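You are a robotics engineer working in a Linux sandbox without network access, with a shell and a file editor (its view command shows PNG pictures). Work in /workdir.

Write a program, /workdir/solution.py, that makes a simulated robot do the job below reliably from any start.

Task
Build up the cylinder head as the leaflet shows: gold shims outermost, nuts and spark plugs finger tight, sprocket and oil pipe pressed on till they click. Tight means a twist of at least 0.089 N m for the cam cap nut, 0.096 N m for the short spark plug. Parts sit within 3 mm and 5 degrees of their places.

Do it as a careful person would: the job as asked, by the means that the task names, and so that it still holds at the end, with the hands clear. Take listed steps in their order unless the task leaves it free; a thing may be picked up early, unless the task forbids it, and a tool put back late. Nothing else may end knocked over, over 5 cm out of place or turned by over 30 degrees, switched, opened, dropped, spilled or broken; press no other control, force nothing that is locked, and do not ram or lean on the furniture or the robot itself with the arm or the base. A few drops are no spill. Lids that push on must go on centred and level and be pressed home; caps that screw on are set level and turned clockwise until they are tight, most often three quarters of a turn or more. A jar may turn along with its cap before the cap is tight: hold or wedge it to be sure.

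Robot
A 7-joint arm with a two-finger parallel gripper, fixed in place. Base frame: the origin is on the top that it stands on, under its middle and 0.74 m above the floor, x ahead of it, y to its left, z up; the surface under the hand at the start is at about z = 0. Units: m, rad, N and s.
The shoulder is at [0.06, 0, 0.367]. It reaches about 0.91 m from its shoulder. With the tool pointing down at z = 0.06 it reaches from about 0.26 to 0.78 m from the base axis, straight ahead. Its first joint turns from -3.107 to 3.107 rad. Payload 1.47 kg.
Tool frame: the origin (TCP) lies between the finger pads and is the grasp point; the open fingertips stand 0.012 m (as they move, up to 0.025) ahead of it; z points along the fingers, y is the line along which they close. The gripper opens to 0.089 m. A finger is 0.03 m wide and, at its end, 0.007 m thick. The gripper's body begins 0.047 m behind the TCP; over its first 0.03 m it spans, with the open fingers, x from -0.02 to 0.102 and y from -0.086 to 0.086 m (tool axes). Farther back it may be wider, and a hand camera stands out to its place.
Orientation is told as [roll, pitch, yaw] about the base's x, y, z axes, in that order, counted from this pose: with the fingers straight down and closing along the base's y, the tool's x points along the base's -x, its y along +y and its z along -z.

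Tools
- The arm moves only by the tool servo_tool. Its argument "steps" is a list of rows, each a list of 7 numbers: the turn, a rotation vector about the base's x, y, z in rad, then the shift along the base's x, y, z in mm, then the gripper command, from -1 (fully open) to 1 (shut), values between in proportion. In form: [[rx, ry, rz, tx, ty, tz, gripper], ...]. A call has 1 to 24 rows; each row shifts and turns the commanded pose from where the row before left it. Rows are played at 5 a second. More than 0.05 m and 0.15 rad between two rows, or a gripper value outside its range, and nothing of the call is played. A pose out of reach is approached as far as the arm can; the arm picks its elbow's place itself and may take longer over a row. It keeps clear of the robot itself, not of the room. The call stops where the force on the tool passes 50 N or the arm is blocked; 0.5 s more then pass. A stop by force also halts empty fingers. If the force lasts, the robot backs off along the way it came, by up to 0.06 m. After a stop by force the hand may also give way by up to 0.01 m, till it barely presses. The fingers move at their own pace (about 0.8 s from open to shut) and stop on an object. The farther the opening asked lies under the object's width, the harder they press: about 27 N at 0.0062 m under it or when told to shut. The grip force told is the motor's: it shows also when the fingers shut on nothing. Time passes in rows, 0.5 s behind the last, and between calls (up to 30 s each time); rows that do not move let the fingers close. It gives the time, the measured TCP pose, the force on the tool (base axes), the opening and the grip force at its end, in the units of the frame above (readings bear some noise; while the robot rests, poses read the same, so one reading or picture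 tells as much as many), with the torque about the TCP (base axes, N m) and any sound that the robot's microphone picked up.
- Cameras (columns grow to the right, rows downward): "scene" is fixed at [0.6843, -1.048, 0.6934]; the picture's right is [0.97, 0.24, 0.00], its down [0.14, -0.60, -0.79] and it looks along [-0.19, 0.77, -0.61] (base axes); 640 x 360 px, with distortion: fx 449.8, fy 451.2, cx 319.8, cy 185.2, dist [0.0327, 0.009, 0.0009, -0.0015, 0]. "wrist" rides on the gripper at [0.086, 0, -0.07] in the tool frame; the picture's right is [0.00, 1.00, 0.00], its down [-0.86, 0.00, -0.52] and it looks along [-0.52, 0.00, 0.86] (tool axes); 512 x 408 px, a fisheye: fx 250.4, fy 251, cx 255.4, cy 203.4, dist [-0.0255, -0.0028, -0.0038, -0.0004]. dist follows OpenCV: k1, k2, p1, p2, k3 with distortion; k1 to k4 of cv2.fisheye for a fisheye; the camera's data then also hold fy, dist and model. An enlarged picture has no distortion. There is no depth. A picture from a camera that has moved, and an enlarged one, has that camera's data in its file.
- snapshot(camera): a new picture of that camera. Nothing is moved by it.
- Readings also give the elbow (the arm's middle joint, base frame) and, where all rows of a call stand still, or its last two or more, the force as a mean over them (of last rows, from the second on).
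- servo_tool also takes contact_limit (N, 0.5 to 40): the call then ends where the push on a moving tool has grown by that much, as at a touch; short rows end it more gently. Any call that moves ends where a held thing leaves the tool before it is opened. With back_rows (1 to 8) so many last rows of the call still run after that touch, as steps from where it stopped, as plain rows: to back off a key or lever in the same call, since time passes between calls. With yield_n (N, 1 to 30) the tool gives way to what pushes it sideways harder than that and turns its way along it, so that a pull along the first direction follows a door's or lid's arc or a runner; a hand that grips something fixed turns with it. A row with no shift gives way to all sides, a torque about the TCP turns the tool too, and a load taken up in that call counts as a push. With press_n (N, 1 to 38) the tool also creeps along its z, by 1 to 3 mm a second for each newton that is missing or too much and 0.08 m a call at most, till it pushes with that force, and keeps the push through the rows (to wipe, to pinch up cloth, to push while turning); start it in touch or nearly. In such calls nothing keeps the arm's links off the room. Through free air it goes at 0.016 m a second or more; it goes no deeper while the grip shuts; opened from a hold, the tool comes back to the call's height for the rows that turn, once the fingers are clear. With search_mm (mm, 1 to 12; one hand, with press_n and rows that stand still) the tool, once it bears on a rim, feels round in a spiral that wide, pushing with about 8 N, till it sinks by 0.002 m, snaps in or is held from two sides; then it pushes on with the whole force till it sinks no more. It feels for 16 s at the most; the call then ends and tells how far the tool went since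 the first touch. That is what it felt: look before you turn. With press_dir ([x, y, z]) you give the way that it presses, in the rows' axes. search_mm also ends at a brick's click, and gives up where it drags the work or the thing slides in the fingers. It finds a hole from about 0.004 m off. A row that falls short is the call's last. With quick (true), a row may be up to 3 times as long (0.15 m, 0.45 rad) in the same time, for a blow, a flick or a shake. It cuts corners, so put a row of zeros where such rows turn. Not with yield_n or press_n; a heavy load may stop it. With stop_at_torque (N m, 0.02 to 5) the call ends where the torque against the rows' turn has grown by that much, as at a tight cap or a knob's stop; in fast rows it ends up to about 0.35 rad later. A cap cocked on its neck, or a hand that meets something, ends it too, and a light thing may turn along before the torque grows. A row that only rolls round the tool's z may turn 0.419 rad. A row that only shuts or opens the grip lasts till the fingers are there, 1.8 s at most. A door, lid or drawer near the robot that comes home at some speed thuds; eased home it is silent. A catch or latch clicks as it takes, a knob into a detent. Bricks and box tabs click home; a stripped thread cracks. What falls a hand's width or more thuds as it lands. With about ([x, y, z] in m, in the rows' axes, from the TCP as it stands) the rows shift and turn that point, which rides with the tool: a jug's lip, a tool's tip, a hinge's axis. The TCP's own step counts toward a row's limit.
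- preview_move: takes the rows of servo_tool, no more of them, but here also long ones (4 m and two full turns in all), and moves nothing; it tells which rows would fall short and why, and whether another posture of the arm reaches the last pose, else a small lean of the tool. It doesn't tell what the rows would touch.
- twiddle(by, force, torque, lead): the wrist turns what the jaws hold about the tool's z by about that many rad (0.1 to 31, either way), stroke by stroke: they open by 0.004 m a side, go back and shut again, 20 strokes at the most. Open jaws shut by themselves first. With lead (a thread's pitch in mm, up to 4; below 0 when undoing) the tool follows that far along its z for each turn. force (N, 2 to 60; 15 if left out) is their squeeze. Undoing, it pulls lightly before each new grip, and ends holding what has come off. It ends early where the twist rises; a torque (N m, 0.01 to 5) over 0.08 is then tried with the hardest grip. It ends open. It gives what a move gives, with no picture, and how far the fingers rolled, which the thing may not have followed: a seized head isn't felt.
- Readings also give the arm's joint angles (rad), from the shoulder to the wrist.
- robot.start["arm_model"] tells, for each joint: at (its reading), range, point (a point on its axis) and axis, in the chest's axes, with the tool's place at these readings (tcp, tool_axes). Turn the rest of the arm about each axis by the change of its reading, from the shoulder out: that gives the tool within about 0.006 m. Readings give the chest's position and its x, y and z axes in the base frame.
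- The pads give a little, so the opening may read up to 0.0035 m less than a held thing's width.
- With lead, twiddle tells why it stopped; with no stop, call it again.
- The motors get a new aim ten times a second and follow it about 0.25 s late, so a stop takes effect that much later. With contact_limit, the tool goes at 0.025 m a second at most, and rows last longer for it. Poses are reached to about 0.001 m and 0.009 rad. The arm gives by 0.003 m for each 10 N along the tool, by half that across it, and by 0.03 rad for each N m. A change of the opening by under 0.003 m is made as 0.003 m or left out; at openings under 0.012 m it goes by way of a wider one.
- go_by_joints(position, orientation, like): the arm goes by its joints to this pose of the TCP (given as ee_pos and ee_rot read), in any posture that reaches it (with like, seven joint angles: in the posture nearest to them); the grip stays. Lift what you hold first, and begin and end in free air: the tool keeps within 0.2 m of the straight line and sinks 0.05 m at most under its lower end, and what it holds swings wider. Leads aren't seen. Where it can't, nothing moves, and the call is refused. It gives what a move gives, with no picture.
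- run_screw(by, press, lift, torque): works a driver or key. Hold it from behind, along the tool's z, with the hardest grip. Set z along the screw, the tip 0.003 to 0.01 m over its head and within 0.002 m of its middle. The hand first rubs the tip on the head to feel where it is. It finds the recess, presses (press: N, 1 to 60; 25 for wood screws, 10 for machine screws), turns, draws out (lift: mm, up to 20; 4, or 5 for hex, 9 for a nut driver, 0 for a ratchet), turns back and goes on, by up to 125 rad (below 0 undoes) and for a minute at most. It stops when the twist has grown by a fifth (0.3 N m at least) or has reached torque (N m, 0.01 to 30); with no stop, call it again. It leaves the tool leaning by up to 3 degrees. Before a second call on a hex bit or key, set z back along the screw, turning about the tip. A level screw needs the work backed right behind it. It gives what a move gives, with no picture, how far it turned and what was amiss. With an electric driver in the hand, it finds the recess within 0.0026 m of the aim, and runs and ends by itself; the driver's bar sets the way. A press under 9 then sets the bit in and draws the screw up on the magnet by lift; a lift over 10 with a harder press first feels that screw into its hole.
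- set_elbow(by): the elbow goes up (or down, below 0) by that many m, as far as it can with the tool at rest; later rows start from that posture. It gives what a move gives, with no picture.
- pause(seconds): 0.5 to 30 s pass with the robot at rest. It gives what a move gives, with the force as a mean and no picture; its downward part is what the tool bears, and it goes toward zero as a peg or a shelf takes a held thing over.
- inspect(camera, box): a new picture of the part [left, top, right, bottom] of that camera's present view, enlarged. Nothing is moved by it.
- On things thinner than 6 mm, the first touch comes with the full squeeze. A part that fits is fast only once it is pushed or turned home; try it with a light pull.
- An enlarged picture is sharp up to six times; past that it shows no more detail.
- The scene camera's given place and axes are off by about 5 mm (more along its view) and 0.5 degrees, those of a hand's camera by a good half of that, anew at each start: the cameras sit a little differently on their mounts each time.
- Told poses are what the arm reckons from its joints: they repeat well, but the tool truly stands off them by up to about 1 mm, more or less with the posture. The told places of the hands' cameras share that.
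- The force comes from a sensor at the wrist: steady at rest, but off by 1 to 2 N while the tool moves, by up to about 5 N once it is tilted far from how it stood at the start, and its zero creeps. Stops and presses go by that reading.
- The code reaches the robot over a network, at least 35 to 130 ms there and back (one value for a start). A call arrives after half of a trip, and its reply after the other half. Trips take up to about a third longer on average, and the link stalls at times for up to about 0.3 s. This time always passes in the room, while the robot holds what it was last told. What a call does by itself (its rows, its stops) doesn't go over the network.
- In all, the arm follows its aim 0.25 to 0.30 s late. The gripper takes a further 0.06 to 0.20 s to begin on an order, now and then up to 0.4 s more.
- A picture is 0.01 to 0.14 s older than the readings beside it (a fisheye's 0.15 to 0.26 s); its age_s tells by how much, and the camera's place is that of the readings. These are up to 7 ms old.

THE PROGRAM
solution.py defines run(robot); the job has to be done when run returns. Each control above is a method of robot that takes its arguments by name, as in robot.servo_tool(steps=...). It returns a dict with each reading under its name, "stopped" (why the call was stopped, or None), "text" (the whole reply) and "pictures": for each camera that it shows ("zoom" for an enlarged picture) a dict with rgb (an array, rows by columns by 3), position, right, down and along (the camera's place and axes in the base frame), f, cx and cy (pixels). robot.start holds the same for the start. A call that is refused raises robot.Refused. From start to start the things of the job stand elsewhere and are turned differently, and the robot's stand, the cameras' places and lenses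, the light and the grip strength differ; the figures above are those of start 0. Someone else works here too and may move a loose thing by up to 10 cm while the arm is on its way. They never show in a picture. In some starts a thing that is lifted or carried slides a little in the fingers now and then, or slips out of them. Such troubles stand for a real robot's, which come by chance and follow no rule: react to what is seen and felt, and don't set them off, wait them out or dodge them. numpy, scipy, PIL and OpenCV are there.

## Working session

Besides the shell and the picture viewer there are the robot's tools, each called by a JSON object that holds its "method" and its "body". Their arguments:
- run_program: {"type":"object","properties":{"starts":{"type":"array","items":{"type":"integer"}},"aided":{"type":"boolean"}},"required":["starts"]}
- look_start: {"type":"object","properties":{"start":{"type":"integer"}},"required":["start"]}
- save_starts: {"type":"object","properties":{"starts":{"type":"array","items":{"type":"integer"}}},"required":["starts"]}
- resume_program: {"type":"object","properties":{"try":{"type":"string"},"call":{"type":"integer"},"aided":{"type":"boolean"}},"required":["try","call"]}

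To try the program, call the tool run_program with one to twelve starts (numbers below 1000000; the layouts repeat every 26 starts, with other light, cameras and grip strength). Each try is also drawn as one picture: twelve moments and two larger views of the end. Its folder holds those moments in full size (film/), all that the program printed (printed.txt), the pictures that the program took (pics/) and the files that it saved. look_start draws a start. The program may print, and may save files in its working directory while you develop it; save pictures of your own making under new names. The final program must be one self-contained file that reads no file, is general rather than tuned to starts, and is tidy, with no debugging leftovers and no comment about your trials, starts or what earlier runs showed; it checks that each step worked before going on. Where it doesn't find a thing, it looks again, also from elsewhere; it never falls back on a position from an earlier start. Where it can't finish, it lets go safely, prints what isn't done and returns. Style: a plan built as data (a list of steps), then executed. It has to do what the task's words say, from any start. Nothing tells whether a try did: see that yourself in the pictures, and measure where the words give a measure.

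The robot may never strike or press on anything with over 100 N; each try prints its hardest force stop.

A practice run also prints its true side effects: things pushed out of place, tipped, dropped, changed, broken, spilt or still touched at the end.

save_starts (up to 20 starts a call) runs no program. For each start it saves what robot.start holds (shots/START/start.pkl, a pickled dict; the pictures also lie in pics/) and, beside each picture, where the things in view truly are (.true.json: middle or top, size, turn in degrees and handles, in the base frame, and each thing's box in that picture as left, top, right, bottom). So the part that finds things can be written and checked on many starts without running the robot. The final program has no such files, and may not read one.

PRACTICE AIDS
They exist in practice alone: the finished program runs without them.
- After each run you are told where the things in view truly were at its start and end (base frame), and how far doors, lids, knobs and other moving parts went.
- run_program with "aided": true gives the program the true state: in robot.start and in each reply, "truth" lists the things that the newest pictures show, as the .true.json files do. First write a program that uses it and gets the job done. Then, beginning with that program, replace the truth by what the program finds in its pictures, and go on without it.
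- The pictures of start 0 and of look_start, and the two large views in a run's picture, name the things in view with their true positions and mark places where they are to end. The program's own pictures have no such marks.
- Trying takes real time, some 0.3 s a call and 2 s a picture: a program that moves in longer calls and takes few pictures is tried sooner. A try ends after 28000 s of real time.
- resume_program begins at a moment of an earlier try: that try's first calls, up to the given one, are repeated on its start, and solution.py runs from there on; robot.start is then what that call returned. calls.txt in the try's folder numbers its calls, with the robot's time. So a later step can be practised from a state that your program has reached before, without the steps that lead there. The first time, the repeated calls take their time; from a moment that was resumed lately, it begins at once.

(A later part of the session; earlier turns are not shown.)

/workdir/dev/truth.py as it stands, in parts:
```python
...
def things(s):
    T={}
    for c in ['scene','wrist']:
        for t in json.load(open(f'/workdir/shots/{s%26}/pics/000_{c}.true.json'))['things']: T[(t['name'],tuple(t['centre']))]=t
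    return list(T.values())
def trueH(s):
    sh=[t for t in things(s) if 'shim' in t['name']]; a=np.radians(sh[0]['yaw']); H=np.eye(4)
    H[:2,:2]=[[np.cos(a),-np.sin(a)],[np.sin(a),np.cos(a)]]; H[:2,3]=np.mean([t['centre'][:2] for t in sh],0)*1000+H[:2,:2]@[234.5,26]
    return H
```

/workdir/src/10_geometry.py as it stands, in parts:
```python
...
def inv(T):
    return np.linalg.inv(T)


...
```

```bash
cd /workdir && cat src/40_hand.py src/50_bench.py; ls src; cat src/00*.py
```

```text
# ---------------------------------------------------------------- the arm and its hand

FULL_OPENING = 88.8
TOOL_AT_ZERO = pose(rotation=np.diag([-1.0, 1, -1]))
CAMERA = pose((86.3, 0, -69.4), np.column_stack([(0, 1, 0), (-0.8553, 0, -0.5182), (-0.5182, 0, 0.8553)]))
BEST_SIGHT = 0.25      # the angle to the tool's z at which the camera's view is freest of the fingers
NEAREST_WRIST = 205.0  # to the first joint's axis


class Setback(Exception):
    """A try did not work, and another may."""


def downward(heading, tilt=0.0):
    """Fingers down, the camera's side toward `heading` and lifted by `tilt`."""
    return rot_z(heading) @ rot_y(-tilt) @ rot_x(PI)


def finger_reach(opening):
    return float(np.interp(opening, (35, 50, 70, FULL_OPENING), (25, 23.2, 19, 12.6)))


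def hand_boxes(narrow, wide):
    """Boxes (low corner, high corner) around the hand while its opening lies between the two."""
    tip, back, a, b = finger_reach(narrow), finger_reach(wide) - 43, narrow / 2, wide / 2
    fingers = [((-15, a, back), (15, b + 7, tip)), ((-11, a, back), (11, b + 12.5, tip - 6)),
               ((-14, a, -50), (14, b + 22, tip - 41)), ((-14, a, -90), (14, min(b + 45, 78), tip - 50))]
    mirrored = [((lo[0], -hi[1], lo[2]), (hi[0], -lo[1], hi[2])) for lo, hi in fingers]
    body = [((-22, -54, -62), (22, 54, -47)), ((-30, -54, -85), (30, 54, -60)), ((-38, -54, -150), (38, 54, -80)),
            ((66, -22, -108), (106, 22, -52)), ((30, -10, -125), (80, 10, -78)), ((-62, -25, -125), (-30, 25, -70)),
            ((-45, -45, -295), (45, 45, -150))]
    return np.array(fingers + mirrored + body, float)


@lru_cache
def fingers_shape(opening):
    boxes = hand_boxes(opening, opening)[[0, 1, 2, 4, 5, 6]] + [[-0.7], [0.7]]
    return Shape([box(*b.T) for b in boxes], spacing=50)


class Kinematics:
    def __init__(self, start):
        model = start["arm_model"]
        chest = pose(np.array(start["chest position"]) * 1000, np.array(start["chest axes"]).T)
        self.zero, self.limits = np.array(model["at"]), np.array(model["range"])
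        self.points = apply(chest, np.array(model["point"]) * 1000)
        self.axes = unit(np.array(model["axis"]) @ chest[:3, :3].T)
        self.tool = chest @ pose(np.array(model["tcp"]) * 1000, np.array(model["tool_axes"]).T)
        self.shoulder = self.points[1]
        upper, fore = np.linalg.norm(self.points[[3, 4]] - self.points[[1, 3]], axis=1)
        self.span = upper + fore

    def forward(self, joints):
        T, points, axes = np.eye(4), [], []
        for point, axis, angle in zip(self.points, self.axes, joints - self.zero):
            points.append(apply(T, point))
            axes.append(T[:3, :3] @ axis)
            step = turn(axis * angle)
            step[:3, 3] = point - step[:3, :3] @ point
            T = T @ step
        return T @ self.tool, np.array(points), np.array(axes)

    def outward(self, point):
        return heading_of(point - self.shoulder)

    def wrist_offset(self, T):
        return (apply(T, (0, 0, -200)) - self.shoulder)[:2]

    def kept_out(self, T, nearest):
        offset = self.wrist_offset(T)
        return shift(*(unit(offset) * max(0, nearest - np.linalg.norm(offset)))) @ T

    def roll_between(self, A, B):
        """The turn about the tool's z from A to B, the way round that the last joint allows."""
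        roll = shortest_roll(A, B)
        a, b = (self.nearest_joints(T)[0] for T in (A, B))
        wanted = b[6] - a[6] - wrap(b[0] - a[0])
        return wanted + wrap(roll - wanted)

    def stretch(self, T):
        """Roughly how far the wrist is from the shoulder, as a share of the arm's length."""
        z = T[..., :3, 2]
        flange = T[..., :3, 3] - 247 * z - self.shoulder
        across = flange - (flange * z).sum(-1, keepdims=True) * z
        return np.linalg.norm(flange - 76 * unit(across), axis=-1) / self.span

    def nearest_joints(self, T):
        """Joint angles with the elbow up, and by how much they miss the pose."""
        q = np.array([heading_of(self.wrist_offset(T)), 0.3, 0, 1.7, 0, 1.0, 0])
        q[6] = shortest_roll(self.forward(q)[0], T)
        for _ in range(40):
            tool, points, axes = self.forward(q)
            error = np.r_[T[:3, 3] - tool[:3, 3], 300 * rotvec_between(tool, T), -10 * q[2], -3 * q[4]]
            J = np.vstack([np.cross(axes, tool[:3, 3] - points).T, 300 * axes.T, 10 * np.eye(7)[2], 3 * np.eye(7)[4]])
            step = np.linalg.solve(J.T @ J + 60 * np.eye(7), J.T @ error)
            q += step * min(1, 0.5 / max(np.abs(step).max(), 1e-9))
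            if np.abs(step).max() < 3e-3:
                break
        q[6] = wrap(q[6])
        return q, np.linalg.norm(error[:6])

    def solve(self, T):
        """Joint angles with room to spare in every joint, or None."""
        if self.stretch(T) > 0.985 or np.linalg.norm(self.wrist_offset(T)) < NEAREST_WRIST:
            return None
        q, miss = self.nearest_joints(T)
        room = np.minimum(q - self.limits[:, 0], self.limits[:, 1] - q)
        return q if miss < 2 and (room > (0.1, 0.1, 0.1, 0.06, 0.1, 0.1, 0.3)).all() else None


class Hand:
    """Moves the tool and keeps the newest readings. `aim` is the pose last commanded."""

    def __init__(self, robot):
        self.robot = robot
        self.arm = Kinematics(robot.start)
        self.lens = robot.start["pictures"]["wrist"]
        self.mounting = np.eye(4)
        self.command = -1.0
        self.read(robot.start)
        self.aim = self.tool

    def read(self, reply):
        self.tool = pose(np.array(reply["ee_pos"]) * 1000, Rotation.from_euler("xyz", reply["ee_rot"]).as_matrix()) @ TOOL_AT_ZERO
        self.joints = np.array(reply["joint angles"])
        self.opening = reply["opening"] * 1000
        self.force, self.torque = np.array(reply["contact_force"]), np.array(reply["ft_torque"])
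        self.text = reply["text"]
        self.stopped = bool(reply["stopped"]) or "out of reach" in self.text

    def follow(self, path, rests=0, **options):
        """Plays one row for each pose. Tells whether the last one was reached without a stop."""
        path = [T for A, B in zip([self.aim] + path, path) for T in between(A, B, 49.5, stride=0.149)]
        path += (path[-1:] or [self.aim]) * rests
        for start in range(0, len(path), 24):
            rows = []
            for T in path[start:start + 24]:
                rows.append([*map(float, rotvec_between(self.aim, T)), *map(float, T[:3, 3] - self.aim[:3, 3]), self.command])
                self.aim = T
            self.read(self.robot.servo_tool(steps=rows, **options))
            if self.stopped:
                self.aim = self.tool
                return False
        return True

    def line(self, goal, pace=45.0, rests=0, **options):
        return self.follow(between(self.aim, goal, pace), rests, **options)

    def settle(self, goal):
        """In free air: makes up for what the commanded pose has drifted from the measured one."""
        if np.linalg.norm(self.tool[:3, 3] - self.aim[:3, 3]) > 1.5 or np.linalg.norm(rotvec_between(self.tool, self.aim)) > 0.012:
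            self.aim = self.tool
            self.line(goal, rests=1)

    def by_joints(self, goal, joints):
        angles = Rotation.from_matrix((goal @ inv(TOOL_AT_ZERO))[:3, :3]).as_euler("xyz")
        self.read(self.robot.go_by_joints(position=(goal[:3, 3] / 1000).tolist(), orientation=angles.tolist(), like=joints.tolist()))
        self.aim = self.tool

    def set_opening(self, opening):
        self.command = float(np.clip(1 - 2 * opening / FULL_OPENING, -1, 1))
        self.follow([], rests=1)
        return self.opening

    def picture(self, point, radius):
        """An enlarged picture of the ball of that radius around the point."""
        local = apply(inv(self.tool @ CAMERA @ self.mounting), point)
        angle = np.arctan2(np.linalg.norm(local[:2]), local[2])
        bent = angle * (1 + sum(k * angle ** (2 * i + 2) for i, k in enumerate(self.lens["dist"])))
        middle = unit(local[:2]) * bent * self.lens["f"] + (self.lens["cx"], self.lens["cy"])
        half = max(36.0, self.lens["f"] * np.arctan(radius / np.linalg.norm(local)))
        size = np.array(self.lens["rgb"].shape[1::-1])
        middle = np.clip(middle, 20, size - 20)
        corners = np.clip([middle - half, middle + half], 0, size).round().ravel()
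        reply = self.robot.inspect(camera="wrist", box=[int(c) for c in corners])
        view = View(reply["pictures"]["zoom"], self.mounting)
        view.tool = view.told @ inv(CAMERA)
        view.fingers = [(fingers_shape(round(self.opening)), view.tool)]
        return view


def shortest_roll(A, B):
    swung = turn(align(A[:3, 2], B[:3, 2])) @ A
    return heading_of(swung[:3, :3].T @ B[:3, 0])


def between(A, B, pace=45.0, roll=None, parts=1, stride=0.14):
    """Poses from A to B, `parts` to a row: the tool's z swings straight over while the tool rolls about it."""
    swing, way = align(A[:3, 2], B[:3, 2]), B[:3, 3] - A[:3, 3]
    roll = shortest_roll(A, B) if roll is None else roll
    n = parts * (int(max(np.linalg.norm(way) / pace, np.hypot(roll, np.linalg.norm(swing)) / stride)) + 1)
    return [pose(A[:3, 3] + way * s, (turn(swing * s) @ A @ rot_z(roll * s))[:3, :3]) for s in np.arange(1, n + 1) / n]


# ---------------------------------------------------------------- the bench: what stands where, and free ways

HAND_MARGINS = np.array([0, 0.3, 1, 2] * 2 + [2, 2, 2, 4, 2, 4, 6])
ARM_BASE = Shape([rod(100, 330, 68, 12) + (60, 0, 0), box((-140, 142), (-135, 220), (0, 102))], spacing=10)


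@dataclass(eq=False)
class Part:
    kind: "Kind"
    pose: np.ndarray
    fitted: bool = False

    @property
    def centre(self):
        return apply(self.pose, self.kind.shape.centre)


def touches(boxes, points, margins):
    points = points[(np.abs(points - (boxes.max((0, 1)) + boxes.min((0, 1))) / 2) < np.ptp(boxes, axis=(0, 1)) / 2 + 20).all(1)]
    x, y, z = points.T.copy()
    for (lo, hi), m in zip(boxes, margins):
        if ((z < hi[2] + m) & (z > lo[2] - m) & (x < hi[0] + m) & (x > lo[0] - m) & (y < hi[1] + m) & (y > lo[1] - m)).any():
            return True
    return False


class Bench:
    """The kit as last seen, and the hand's ways through it."""

    def __init__(self, hand):
        self.hand, self.arm = hand, hand.arm
        self.head = np.eye(4)
        self.leaflet = None
        self.parts = []
        self.held, self.in_hand = None, None

    def move_head(self, head):
        for part in self.parts:
            if part.fitted:
                part.pose = head @ inv(self.head) @ part.pose
        self.head = head

    def bodies(self, without=()):
        found = [(HEAD, self.head), (FIXTURES, self.head)] + [(LEAFLET, self.leaflet)] * (self.leaflet is not None)
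        return found + [(part.kind.shape, part.pose) for part in self.parts if part is not self.held and part not in without]

    def obstacles(self, without=()):
        bodies = self.bodies(without) + [(ARM_BASE, np.eye(4))]
        return np.vstack([apply(T, shape.skin) for shape, T in bodies] + [apply(self.head, BOARD.points[BOARD.points[:, 2] > 14])])

    def height_over_ground(self, points):
        return np.minimum(BOARD.distance(apply(inv(self.head), points)), points[:, 2])

    def is_clear(self, tool, boxes, cloud, margin):
        """Whether the boxes that ride on the tool keep their distance from the cloud, the board and the table."""
        margins = np.append(HAND_MARGINS, 0)[:len(boxes)] + margin
        corners = np.where(box((0, 1), (0, 1), (0, 1))[None], boxes[:, 1:], boxes[:, :1]).reshape(-1, 3)
        if (self.height_over_ground(apply(tool, corners)) < np.repeat(margins, 8)).any():
            return False
        return not touches(boxes, apply(inv(tool), cloud), margins)

    def posture(self, tool, cloud):
        """Joint angles for the pose with the forearm and wrist clear of the room, or None."""
        joints = self.arm.solve(tool)
        if joints is not None:
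            points = self.arm.forward(joints)[1]
            links = np.vstack([np.linspace(points[3], points[4], 5)[2:], points[6]])
            high = cloud[(cloud[:, 2] > links[:, 2].min() - 70) & (np.hypot(cloud[:, 0] - 60, cloud[:, 1]) > 80)]
            if links[:, 2].min() > 80 and (np.linalg.norm(high[:, None] - links, axis=-1) > 70).all():
                return joints
        return None

    def hand_volume(self):
        boxes = hand_boxes(self.hand.opening, self.hand.opening)
        if self.held:
            corners = apply(self.in_hand, self.held.kind.shape.corners)
            boxes = np.vstack([boxes, [(corners.min(0), corners.max(0))]])
        return boxes

    def way(self, goal):
        """Up, across as low as is safe, and down to the goal: a pose for each row."""
        start, cloud, boxes = self.hand.aim, self.obstacles(), self.hand_volume()
        roll = self.arm.roll_between(start, goal)
        nearest = min(NEAREST_WRIST, *(np.linalg.norm(self.arm.wrist_offset(T)) for T in (start, goal)))
        for floor in np.arange(min(start[2, 3], goal[2, 3]), 450, 20):
            up, over = (shift(z=max(0, floor - T[2, 3])) @ T for T in (start, goal))
            across = [self.arm.kept_out(T, nearest) for T in between(up, over, 45, roll, parts=2)]
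            if all(self.is_clear(T, boxes, cloud, 8) for T in [up] + across[::-1]):
                rise = between(start, up) + [up] if floor > start[2, 3] else []
                return rise + across[1::2] + ([over] + between(over, goal) if floor > goal[2, 3] else [])
        raise Setback("no free way")

    def travel(self, goal):
        if not self.hand.follow(self.way(goal), rests=1):
            raise Setback("stopped on the way")
        self.hand.settle(goal)

    def viewpoint(self, point, distance, side=0.0, slant=0.0):
        """A tool pose whose camera sees the point. `side` turns the camera's side away from outward,
        `slant` turns its sight from straight down toward that side; both give way where the arm needs it."""
        cloud, boxes = self.obstacles(), self.hand_volume()
        choices = itertools.product((0, 0.5, -0.5, 1, -1), (0, 0.3, -0.3, 0.6, -0.6), (1, 1.3))
        for turned, leant, farther in sorted(choices, key=lambda c: abs(c[0]) + 1.2 * abs(c[1]) + 2 * c[2]):
            T = downward(self.arm.outward(point) + side + turned, BEST_SIGHT + slant + leant)
            T = pose(point - apply(T @ pose(CAMERA[:3, 3]) @ rot_y(-BEST_SIGHT), (0, 0, distance * farther))) @ T
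            if self.is_clear(T, boxes, cloud, 25) and self.posture(T, cloud) is not None:
                return T
        raise Setback("no place to look from")

    def look(self, point, radius, distance, side=0.0, slant=0.0):
        self.travel(self.viewpoint(point, distance, side, slant))
        return self.hand.picture(point, radius)
10_geometry.py
20_models.py
30_vision.py
40_hand.py
45_find.py
50_bench.pycat: 'src/00*.py': No such file or directory
```

```bash
cd /workdir && cat dev/lib.py dev/truth.py dev/devlog.py dev/e3.py dev/e_common.py dev/e1.py dev/e2.py build.sh mont.py; ls runs; ls shots/0 shots/0/*
```

```text
import glob,sys,pickle
sys.path.insert(0,'/workdir')
from mont import mont
for _f in sorted(glob.glob('/workdir/src/[1-8]*.py')): exec(compile(open(_f).read(),_f,'exec'))
np.set_printoptions(precision=2,suppress=True,linewidth=170)
def over(view,items,s=1,crop=None,gamma=.8,screens=()):
    im=(255*(view.rgb[:,:,::-1]/255.)**gamma).astype(np.uint8); o=np.zeros(2)
    if crop is not None:
        c=view.project(np.array(crop[0])); h=crop[1]*view.scale_at(np.array(crop[0])); o=c-h; s=crop[2]/(2*h)
        im=cv2.warpAffine(im,np.array([[s,0,-o[0]*s],[0,s,-o[1]*s]]),(crop[2],crop[2]),flags=cv2.INTER_CUBIC)
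    elif s!=1: im=cv2.warpAffine(im,np.array([[s,0,0],[0,s,0.]]),tuple(int(v) for v in view.size*s),flags=cv2.INTER_CUBIC)
    for k,(shape,T) in enumerate(items):
        for q in outline(shape,T,view,screens)[1]: cv2.circle(im,tuple(np.round((q-o)*s*8).astype(int)),7,(0,0,255) if k%2==0 else (255,0,255),-1,cv2.LINE_AA,3)
    return im
def show(T): return 'p%s z%s x%s'%(T[:3,3].round(1),T[:3,2].round(2),T[:3,0].round(2))
def survey(s,run='*'):
    d=pickle.load(open(sorted(glob.glob(f'/workdir/runs/{run}_start{s}/survey.pkl'))[-1],'rb'))
    d['views']=[]
    for p in d['pics']:
        p['rgb']=cv2.imdecode(p['rgb'],1); v=View(p,d['mounting']); v.tag=p['tag']; v.tool=v.told@inv(CAMERA); d['views'].append(v)
    return d
import json,numpy as np
def things(s):
    T={}
    for c in ['scene','wrist']:
        for t in json.load(open(f'/workdir/shots/{s%26}/pics/000_{c}.true.json'))['things']: T[(t['name'],tuple(t['centre']))]=t
    return list(T.values())
def trueH(s):
    sh=[t for t in things(s) if 'shim' in t['name']]; a=np.radians(sh[0]['yaw']); H=np.eye(4)
    H[:2,:2]=[[np.cos(a),-np.sin(a)],[np.sin(a),np.cos(a)]]; H[:2,3]=np.mean([t['centre'][:2] for t in sh],0)*1000+H[:2,:2]@[234.5,26]
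    return H

# ---- development logging (not part of the final program)
import pickle as _pickle, time as _time, json as _json
np.set_printoptions(precision=1,suppress=True,linewidth=200)
_LOG=open('log.txt','w'); _T0=_time.time()
def log(*a): print(*a,file=_LOG,flush=True)
_SKIP=('t','ee_pos','ee_rot','contact_force','ft_torque','opening','joint angles','elbow','chest position','chest axes',"joints allow a turn about the tool's z of",'gripper_force','mean force','stops so far')
def _said(text): return [l.replace("the force on the tool changed by as much as was asked; the commanded pose now lies on the row's line, as far along as the tool got","TOUCH")[:170] for l in text.split('\n') if l.split(':')[0] not in _SKIP and l.strip()]

def run(robot):
    hand=Hand(robot); b=Bench(hand); out=dict(start={k:v for k,v in robot.start.items()},pics=[])
    ins=robot.inspect
    def st(tag):
        q=hand.arm.nearest_joints(hand.tool)[0]
        log(tag,'wall',round(_time.time()-_T0),'uvz',apply(inv(b.head),hand.tool[:3,3]),'err',hand.tool[:3,3]-hand.aim[:3,3],'q',hand.joints,'dq',hand.joints-q,_said(hand.text))
    def keep(view,tag):
        out['pics'].append(dict(tag=tag,rgb=view.rgb,position=view.told[:3,3]/1000,right=view.told[:3,0],down=view.told[:3,1],along=view.told[:3,2],f=view.focal[0],cx=view.middle[0],cy=view.middle[1])); st(tag); return view
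    b.head=board_guesses(View(robot.start['pictures']['scene']))[0]
    hand.line(shift(z=max(0,345-hand.aim[2,3]))@hand.aim)
    G=b.viewpoint(apply(b.head,(0,-20,77)),400)
    hand.by_joints(G,hand.arm.solve(G))
    views=[keep(hand.picture(apply(b.head,(0,-20,77)),160),'first')]
    fit=find_head(views[0],b.head); log('head',fit.match,fit.pose[:3,3]); b.head=shift(*fit.pose[:2,3])@rot_z(heading_of(fit.pose[:,0]))
    for side,slant in ((1.7,-.3),(-1.7,.1)):
        views.append(keep(b.look(apply(b.head,(0,-20,77)),125,240,side,slant),'cal'))
    hand.mounting,b.head=calibrate(views,b.head); log('mount',hand.mounting[:3,3],1000*rotvec_between(np.eye(4),hand.mounting),b.head[:3,3].round(2))
    out.update(head=b.head,mounting=hand.mounting)
    for u,v in [(0,-90),(160,-90),(320,-90),(320,140),(160,140),(0,140),(-160,140),(-320,140),(-320,-90),(-160,-90)]:
        try: keep(b.look(apply(b.head,(u,v,15)),160,345),'survey')
        except Setback as e: st('FAIL %s'%e)
        if v>0 and abs(u)<200:
            keep(hand.picture(apply(b.head,(u,270,15)),260),'leaf')
    out['scene2']=robot.snapshot(camera='scene')['pictures']['scene']
    for p in out['pics']: p['rgb']=cv2.imencode('.png',p['rgb'])[1]
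    _pickle.dump(out,open('survey.pkl','wb'))

import pickle, time
np.set_printoptions(precision=1,suppress=True,linewidth=200)
LOG=open('log.txt','w')
def log(*a): print(*a,file=LOG,flush=True)
SKIP=('t','ee_pos','ee_rot','contact_force','ft_torque','opening','joint angles','elbow','chest position','chest axes',"joints allow a turn about the tool's z of",'gripper_force')
class X(Hand):
    def __init__(s,robot,H):
        s.H=H; s.r=robot; s.views=[]
        if 'arm_model' not in robot.start or 'wrist' not in robot.start.get('pictures',{}):
            st=pickle.load(open('/workdir/shots/1/start.pkl','rb')) if False else None
        s.robot=robot; s.lens=dict(f=250.4,cx=255.4,cy=203.4,dist=[-0.0255,-0.0028,-0.0038,-0.0004],rgb=np.zeros((408,512,3)))
        s.mounting=shift(1.2,-1.6,0.5)@turn(np.array([1.3,-1.05,-3.2])/1000); s.read(robot.start); s.aim=s.tool
        s.command=-1.0 if robot.start['gripper_force']<1 else 1.0
        if robot.start['gripper_force']<1: s.command=1-2*s.opening/88.8
    def read(s,r): Hand.read(s,r); s.reply=r
    def st(s,tag):
        log(tag,'t',s.reply['t'],'uvz',(inv(s.H)@s.tool)[:3,3],'err',apply(inv(s.H),s.tool[:3,3])-apply(inv(s.H),s.aim[:3,3]),'w',round(s.opening,1),'F',s.force@s.H[:3,:3],'M',(s.torque@s.H[:3,:3]*1000).round(0),[l.replace("the force on the tool changed by as much as was asked; the commanded pose now lies on the row's line, as far along as the tool got","TOUCH") for l in s.text.split('\n') if l.split(':')[0] not in SKIP+('mean force','stops so far') and l.strip()])
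    def hj(s,T): return wrap(heading_of(T[:3,3]-(60,0,0))-heading_of(T[:3,0] if abs(T[2,0])<.9 else T[:3,2]))
    def go(s,G,high=230):
        A=s.aim; z=max(high,0)
        up=pose((0,0,max(0,z-A[2,3])))@A; over=pose((0,0,max(0,z-G[2,3])))@G
        az=wrap(heading_of(G[:3,3]-(60,0,0))-heading_of(A[:3,3]-(60,0,0)))
        spin=az-(s.hj(G)-s.hj(A))
        ok=s.follow(between(A,up)+between(up,over,spin=spin)+between(over,G),rests=1)
        if not ok: s.st('GO FAILED')
        s.settle(G)
    def at(s,u,v,z,heading,tilt=0): return s.H@shift(u,v,z)@downward(heading,tilt)
    def move(s,du=0,dv=0,dz=0,**kw): return s.line(pose(s.H[:3,:3]@(du,dv,dz))@s.aim,**kw)
    def pic(s,p,r=40):
        v=s.picture(np.array(p,float),r); return v
    def tip(s,r=45): return s.pic(apply(s.tool,(0,0,25)),r)
    def scene(s,p,half=45):
        v=View(s.r.snapshot(camera='scene')['pictures']['scene']) if not hasattr(s,'sv') else s.sv
        s.sv=v; c=v.project(np.array(p,float))
        s.r.inspect(camera='scene',box=[int(c[0]-half*1.78),int(c[1]-half),int(c[0]+half*1.78),int(c[1]+half)])
    def truth(s,*names):
        for t in s.r.snapshot(camera='wrist').get('truth',{}) or []: log('   ',t['name'],apply(inv(s.H),np.array(t['centre'])*1000),t['yaw'],t['tilt'],t['foot_top_z']) if any(n in t['name'] for n in names) else 0
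H1=shift(458.6,-270.2)@rot_z(PI/2)

def run(robot):
    x=X(robot,H1)
    G=x.at(0,0,260,PI); az=heading_of(G[:3,3]-(60,0,0))
    x.by_joints(G,np.array([az,-.1,0,2.1,0,1.0,x.hj(G)])); x.st('home')
    for (u,v,hd),bore in zip([(-232.8,63.6,PI),(-61.8,89.6,PI/2),(-108.8,159.6,PI*.7),(1.2,-124.4,PI)],BORES):
        x.set_opening(36); x.go(x.at(u,v,39+25-8,hd),190);  x.set_opening(0); x.st('grip')
        hd=PI
        x.go(x.at(bore,0,75+4+24+17,hd),190)
        x.move(dz=-15,pace=5,contact_limit=10); x.st('down')
        x.set_opening(36); x.move(dz=50); 
    for post,bore in zip((-305,-258,-164,-211),BORES):
        x.set_opening(34); x.go(x.at(post,-26,23+25+.5,hd),170); x.set_opening(0)
        x.go(x.at(bore,0,92+25,hd),170)
        x.move(dz=-12,pace=2,contact_limit=3); x.st('down')
        x.set_opening(30); x.move(dz=30)
    x.truth('shim','tapp')
    x.set_opening(40); x.go(x.at(0,131.6,75+25-6,hd),190); x.tip(); x.set_opening(0); x.st('cam grip')
    x.go(x.at(0,0,101+19+25,hd),190); x.st('hover'); x.tip(70)
    x.move(dz=-30,pace=5,contact_limit=5); x.st('down'); x.tip(70)
    x.set_opening(30); x.move(dz=60); x.truth('twin'); x.tip(100)
    for (u,v,yaw),sad in zip([(-157.8,18.6,-94),(-179.8,145.6,-82)],SADDLES):
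        x.set_opening(78); x.go(x.at(u,v,15+4+20.5,np.radians(yaw)),190); x.tip(); x.set_opening(0); x.st('cap grip')
        x.go(x.at(sad,0,128+4+20.5,hd),190); x.tip(60); x.st('hover')
        x.move(dz=-30,pace=5,contact_limit=8); x.st('down'); x.tip(60)
        x.set_opening(74); x.move(dz=50); x.truth('bearing')
    for (u,v,yaw),stud in zip([(-333.8,20.6,-236),(-131.8,93.6,-3)],[(-50,-23),(50,23)]):
        x.set_opening(24); x.go(x.at(u,v,28-7+25,np.radians(yaw+(180 if yaw==-3 else 0))),190); x.tip(30); x.set_opening(0); x.st('nut grip'); x.tip(30)
        x.go(x.at(*stud,128+6+25,hd),190); x.tip(30); x.st('hover')
        x.move(dz=-14,pace=2,contact_limit=4); x.st('down'); x.tip(30); x.truth('nut')
        for k in range(3):
            x.read(robot.twiddle(by=12.0,force=15,torque=0.13,lead=1.25)); x.aim=x.tool; x.command=1-2*x.opening/88.8; x.st('twiddle'); x.tip(30); x.truth('nut')
            if 'tight' in x.text or 'twist' in x.text: break
        x.move(dz=40)

def run(robot):
    x=X(robot,H1); hd=PI; log(list(robot.start.keys()))
    x.move(dz=-40); x.st('back')
    for k in range(2):
        x.read(robot.twiddle(by=12.0,force=15,torque=0.13,lead=1.25)); x.aim=x.tool; x.command=1-2*x.opening/88.8; x.st('twiddle'); x.truth('nut')
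        x.move(dz=0.1)
    x.move(dz=40)
    x.set_opening(40); x.go(x.at(225.2,3.6,35-4+25,hd),190); x.tip(); x.set_opening(0); x.st('spacer grip')
    x.go(x.at(145,0.2,103-4+25,hd),190); x.st('hover'); x.tip()
    x.move(du=-42,pace=5,contact_limit=5); x.st('on'); x.tip(); x.truth('spacer')
    x.set_opening(38); x.move(dz=50); x.truth('spacer')
    x.set_opening(70); x.go(x.at(290.2,3.6,48-8+22,hd),190); x.tip(); x.set_opening(0); x.st('sprocket grip')
    x.go(x.at(146,0.2,103-8+22,hd),190); x.st('hover'); x.tip()
    x.move(du=-30,pace=5,contact_limit=5); x.st('on'); x.tip(); x.truth('spacer','sprocket')
    for k in range(5):
        x.move(du=-1.5,pace=0.5,rests=1); x.st('push'); 
        if 'click' in x.text: break
    x.truth('spacer','sprocket','twin');x.move(du=1.5,rests=1); x.st('ease')
    x.set_opening(70); x.move(dz=60); x.truth('spacer','sprocket')
    x.set_opening(26); x.go(x.at(250,99,67.5-7+25,hd),200); x.tip(); x.set_opening(0); x.st('pipe grip'); x.truth('pipe')
    x.go(x.at(0,35,79+47-7+25,hd),200); x.st('hover'); x.tip(60)
    x.move(dz=-14,pace=2,contact_limit=5); x.st('on'); x.tip(60); x.truth('pipe')
    for k in range(6):
        x.move(dz=-2,pace=0.5,rests=1); x.st('push'); 
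        if 'click' in x.text: break
    x.truth('pipe'); x.set_opening(22); x.move(dz=60); x.truth('pipe'); x.tip(100)
#!/bin/sh
# build.sh            -> the final program;  build.sh a.py b.py -> library + those files (development)
if [ $# -eq 0 ]; then cat src/*.py > solution.py; else cat src/*.py "$@" > solution.py; fi
python3 -m py_compile solution.py && wc -l solution.py
import sys,cv2,glob,numpy as np
def mont(ims,cols,out='v/a.png',scale=1,labels=None):
    h=max(i.shape[0] for i in ims); w=max(i.shape[1] for i in ims)
    rows=(len(ims)+cols-1)//cols
    M=np.zeros((rows*h,cols*w,3),np.uint8)
    for k,i in enumerate(ims):
        i=i.copy()
        if i.ndim==2: i=cv2.cvtColor(i,cv2.COLOR_GRAY2BGR)
        cv2.putText(i,str(k if labels is None else labels[k]),(3,16),0,0.55,(0,255,255),2)
        M[k//cols*h:k//cols*h+i.shape[0],k%cols*w:k%cols*w+i.shape[1]]=i
    if scale!=1: M=cv2.resize(M,None,fx=scale,fy=scale,interpolation=cv2.INTER_AREA)
    cv2.imwrite(out,M)
if __name__=='__main__':
    fs=sorted(glob.glob(sys.argv[1]))
    if len(sys.argv)>4: fs=eval('fs['+sys.argv[4]+']')
    mont([cv2.imread(f) for f in fs],int(sys.argv[2]),scale=float(sys.argv[3]),labels=[f.split('/')[-1][:-4] for f in fs])
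003_start1
004_start1
005_start1
006_start1
007_start1
008_start1
009_start1
010_start1
011_start1
012_start1
013_start0
013_start15
013_start24
013_start3
013_start6
013_start8
shots/0/start.pkl

shots/0:
pics
start.pkl

shots/0/pics:
000_scene.json
000_scene.png
000_scene.true.json
000_wrist.json
000_wrist.png
000_wrist.true.json
```

View /workdir/start0/pics/000_scene.png

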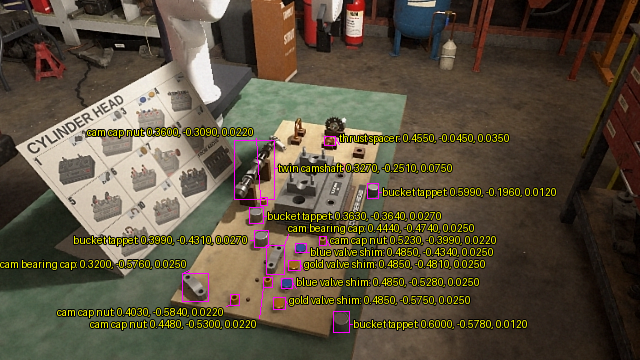

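```bash
cd /workdir && ./build.sh dev/devlog.py dev/e3.py && cat dev/t15.py dev/t14.py; cat > dev/lay.py <<'E'
import sys; sys.path.insert(0,'/workdir/dev')
from truth import *
for s in range(26):
    if s==2: continue
    H=trueH(s); Hi=np.linalg.inv(H)
    print(s,'head',H[:2,3].round(),round(np.degrees(np.arctan2(H[1,0],H[0,0]))))
    out=[]
    for t in things(s):
        if 'shim' in t['name'] or 'camshaft' in t['name'] or 'spacer' in t['name']: continue
        p=(Hi@np.r_[np.array(t['centre'])*1000,1])[:3]
        out.append('%s(%d,%d,%d t%d)'%(t['name'].split()[-1][:3],*p.round(),t['tilt']))
    print('   ',' '.join(out))
E
python3 dev/lay.py
```

```text
886 solution.py
from lib import *
import time
ims=[]
for s in (0,3,6,8,15,24):
    d=survey(s); sc=[View(d['start']['pictures']['scene']),View(d['scene2'])]; lv=[v for v in d['views'] if v.tag=='leaf']; t=time.time()
    R=[find_leaflet(vs,d['head']) for vs in (sc+lv,lv,sc,lv[1:2])]
    print(s,[((inv(d['head'])@L)[:2,3].round(0).tolist(),round(np.degrees(heading_of((inv(d['head'])@L)[:,0])))) for L in R],round(time.time()-t,1))
    ims+=[over(lv[1],[(LEAFLET,R[0])],s=.7),over(sc[1],[(LEAFLET,R[0])],s=.7)]
mont(ims,4,'../v/a.png',scale=.85)
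from lib import *
from truth import *
ims=[];L=[]
for s in (3,6,8,15,24):
    d=survey(s)
    for t in things(s):
        if t['tilt'] and t['name'][:3] not in('twi','thr'):
            c=np.array(t['centre'])*1000
            vs=[v for v in d['views'] if v.tag=='survey' and v.shows(v.project(c),25)]
            for v in vs[:2]: ims.append(over(v,[],crop=(c,38 if 'bear' in t['name'] else 24,190))); L.append(f"{s} {t['name'].split()[-1][:3]} {t['tilt']} n{len(vs)}")
mont(ims,8,'../v/a.png',labels=L)
0 head [ 459. -270.] 90
    tap(-94,96,27 t0) tap(-161,60,27 t0) tap(-308,-141,12 t0) tap(74,-140,12 t0) cap(-306,139,25 t0) cap(-204,15,25 t0) nut(-314,56,22 t0) nut(-260,11,22 t0) nut(-39,99,22 t0) nut(-129,-64,22 t0)
1 head [ 459. -270.] 90
    tap(-233,64,27 t0) tap(-62,90,27 t0) tap(-109,160,27 t0) tap(1,-124,27 t0) cap(-158,19,25 t0) cap(-180,146,25 t0) nut(-351,60,7 t90) nut(-334,21,22 t0) nut(-132,94,22 t0) nut(120,-134,7 t90)
3 head [ 459. -270.] 90
    tap(-173,102,27 t0) tap(-366,112,13 t90) tap(-19,-146,12 t0) tap(-55,95,27 t0) cap(-263,-146,17 t21) cap(-127,-141,20 t20) nut(-332,71,22 t0) nut(-276,55,22 t0) nut(46,-113,22 t0) nut(150,168,22 t0)
4 head [509. 330.] 90
    tap(-68,-142,12 t0) tap(-107,157,27 t0) tap(31,92,27 t0) tap(-82,96,27 t0) cap(-326,179,20 t20) cap(-173,114,25 t0) nut(-263,5,22 t0) nut(-258,34,22 t0) nut(-188,155,22 t0) nut(-220,158,22 t0)
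5 head [509. 380.] 90
    tap(-1,-139,12 t0) tap(-240,162,27 t0) tap(37,92,27 t0) tap(-261,-141,12 t0) cap(-89,198,9 t90) cap(-312,145,25 t0) nut(-351,69,7 t0) nut(-307,89,22 t0) nut(-159,115,22 t0) nut(130,29,22 t0)
6 head [359. 330.] 90
    tap(-367,-139,13 t90) tap(-213,17,27 t0) tap(-231,-143,12 t0) tap(-167,128,27 t0) cap(-386,135,10 t180) cap(16,215,10 t180) nut(-261,87,22 t0) nut(-258,34,22 t0) nut(41,-136,7 t90) nut(-287,184,7 t90)
7 head [370. 359.] 180
    tap(-116,81,27 t0) tap(-35,88,27 t0) tap(-273,-98,27 t0) tap(49,85,27 t0) cap(-293,151,25 t0) cap(-233,115,25 t0) nut(-352,94,7 t90) nut(-361,59,7 t0) nut(-150,-102,22 t0) nut(133,184,7 t0)
8 head [516. 134.] 135
    tap(-318,131,27 t0) tap(-115,-160,13 t89) tap(-255,-160,13 t90) tap(-2,-155,14 t90) cap(-173,152,25 t0) cap(-104,112,25 t0) nut(-326,69,22 t0) nut(-364,5,7 t0) nut(-241,102,22 t0) nut(83,108,22 t0)
9 head [409. 330.] 90
    tap(-338,-113,27 t0) tap(-102,171,27 t0) tap(-125,-143,12 t0) tap(-130,61,27 t0) cap(-240,140,25 t0) cap(-247,-157,9 t90) nut(-314,71,22 t0) nut(-359,28,7 t0) nut(-191,-110,22 t0) nut(-181,-73,22 t0)
10 head [516. 134.] 135
    tap(-161,-153,13 t90) tap(-354,-86,12 t0) tap(-51,86,27 t0) tap(92,-117,27 t0) cap(-280,114,25 t0) cap(-223,168,25 t0) nut(-306,7,22 t0) nut(-273,23,22 t0) nut(-238,-124,22 t0) nut(-272,196,7 t90)
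11 head [459. 330.] 90
    tap(-223,20,27 t0) tap(-303,-143,12 t0) tap(-266,205,13 t90) tap(-68,204,13 t90) cap(-340,136,20 t20) cap(-183,-116,25 t0) nut(-301,14,22 t0) nut(-258,34,22 t0) nut(-22,183,7 t0) nut(58,159,22 t0)
12 head [558. -91.] 45
    tap(-184,-120,27 t0) tap(-276,-70,27 t0) tap(-355,-92,12 t0) tap(-148,86,27 t0) cap(-208,72,25 t0) cap(-24,155,25 t0) nut(-323,46,22 t0) nut(-334,79,22 t0) nut(-330,134,22 t0) nut(-96,166,22 t0)
13 head [ 409. -320.] 90
    tap(-289,-149,13 t90) tap(-35,-144,12 t0) tap(70,-153,13 t90) tap(-96,85,27 t0) cap(-221,-143,9 t90) cap(-192,157,25 t0) nut(-305,34,22 t0) nut(-356,21,7 t0) nut(-191,11,22 t0) nut(-159,-123,22 t0)
14 head [509. 330.] 90
    tap(-206,198,13 t90) tap(-358,-65,12 t0) tap(-45,-141,12 t0) tap(15,162,27 t0) cap(-157,32,25 t0) cap(-170,116,25 t0) nut(-266,11,22 t0) nut(-331,39,22 t0) nut(-149,-144,7 t90) nut(108,163,22 t0)
15 head [409. 430.] 90
    tap(-276,-159,13 t89) tap(-83,-157,14 t90) tap(-303,-90,27 t0) tap(-107,105,27 t0) cap(-175,-122,25 t0) cap(-173,-70,25 t0) nut(-355,96,7 t0) nut(-362,30,7 t0) nut(-336,-16,22 t0) nut(-239,-84,22 t0)
16 head [359. 380.] 90
    tap(-258,-88,27 t0) tap(-318,164,27 t0) tap(-10,-154,13 t90) tap(-181,31,27 t0) cap(-170,105,25 t0) cap(111,109,25 t0) nut(-275,80,22 t0) nut(-308,98,22 t0) nut(-93,-113,22 t0) nut(-73,80,22 t0)
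17 head [ 359. -370.] 90
    tap(-132,165,27 t0) tap(-137,-93,27 t0) tap(-36,-149,13 t90) tap(-138,-142,12 t0) cap(-221,170,20 t20) cap(-171,84,25 t0) nut(-310,11,22 t0) nut(-320,60,22 t0) nut(-299,-125,22 t0) nut(142,111,22 t0)
18 head [ 359. -370.] 90
    tap(-304,-119,27 t0) tap(-230,86,27 t0) tap(-144,59,27 t0) tap(4,-142,12 t0) cap(-315,194,19 t17) cap(-142,152,25 t0) nut(-318,80,22 t0) nut(-375,3,7 t180) nut(-245,147,22 t0) nut(-97,-142,7 t0)
19 head [409. 380.] 90
    tap(-130,92,27 t0) tap(-100,-119,27 t0) tap(-169,-146,12 t0) tap(-147,152,27 t0) cap(-331,193,19 t18) cap(-214,84,25 t0) nut(-290,85,22 t0) nut(-339,35,22 t0) nut(51,-109,22 t0) nut(-60,-125,22 t0)
20 head [558. -21.] 45
    tap(-136,-142,12 t0) tap(-48,-159,13 t90) tap(-153,99,27 t0) tap(-219,146,27 t0) cap(-306,-150,9 t90) cap(-166,54,25 t0) nut(-357,43,7 t0) nut(-289,35,22 t0) nut(-122,-6,22 t0) nut(89,94,22 t0)
21 head [459. 280.] 90
    tap(-367,130,13 t90) tap(-227,-84,27 t0) tap(131,-62,27 t0) tap(-105,108,27 t0) cap(-166,164,25 t0) cap(-330,-112,25 t0) nut(-332,17,22 t0) nut(-259,85,22 t0) nut(-161,-145,7 t0) nut(16,168,22 t0)
22 head [509. 380.] 90
    tap(-138,88,27 t0) tap(-374,-104,14 t90) tap(-111,-117,27 t0) tap(-125,153,27 t0) cap(-283,142,25 t0) cap(-205,166,25 t0) nut(-298,64,22 t0) nut(-339,38,22 t0) nut(38,162,22 t0) nut(-38,72,22 t0)
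23 head [593.  15.] 45
    tap(-127,20,27 t0) tap(-221,-113,27 t0) tap(-8,-114,27 t0) tap(-119,-155,13 t90) cap(-132,162,25 t0) cap(-318,179,20 t20) nut(-278,42,22 t0) nut(-363,57,7 t0) nut(-70,172,22 t0) nut(-202,95,22 t0)
24 head [ 509. -220.] 90
    tap(-141,196,13 t90) tap(-151,-155,13 t89) tap(-246,-64,27 t0) tap(-233,190,12 t0) cap(37,96,25 t0) cap(-283,-133,20 t20) nut(-311,66,22 t0) nut(-319,24,22 t0) nut(19,167,22 t0) nut(34,-119,22 t0)
25 head [409. 330.] 90
    tap(-37,-145,12 t0) tap(-218,-109,27 t0) tap(-164,123,27 t0) tap(-45,98,27 t0) cap(-102,164,25 t0) cap(-117,-150,10 t0) nut(-307,89,22 t0) nut(-356,14,7 t0) nut(67,95,22 t0) nut(72,190,7 t90)
```

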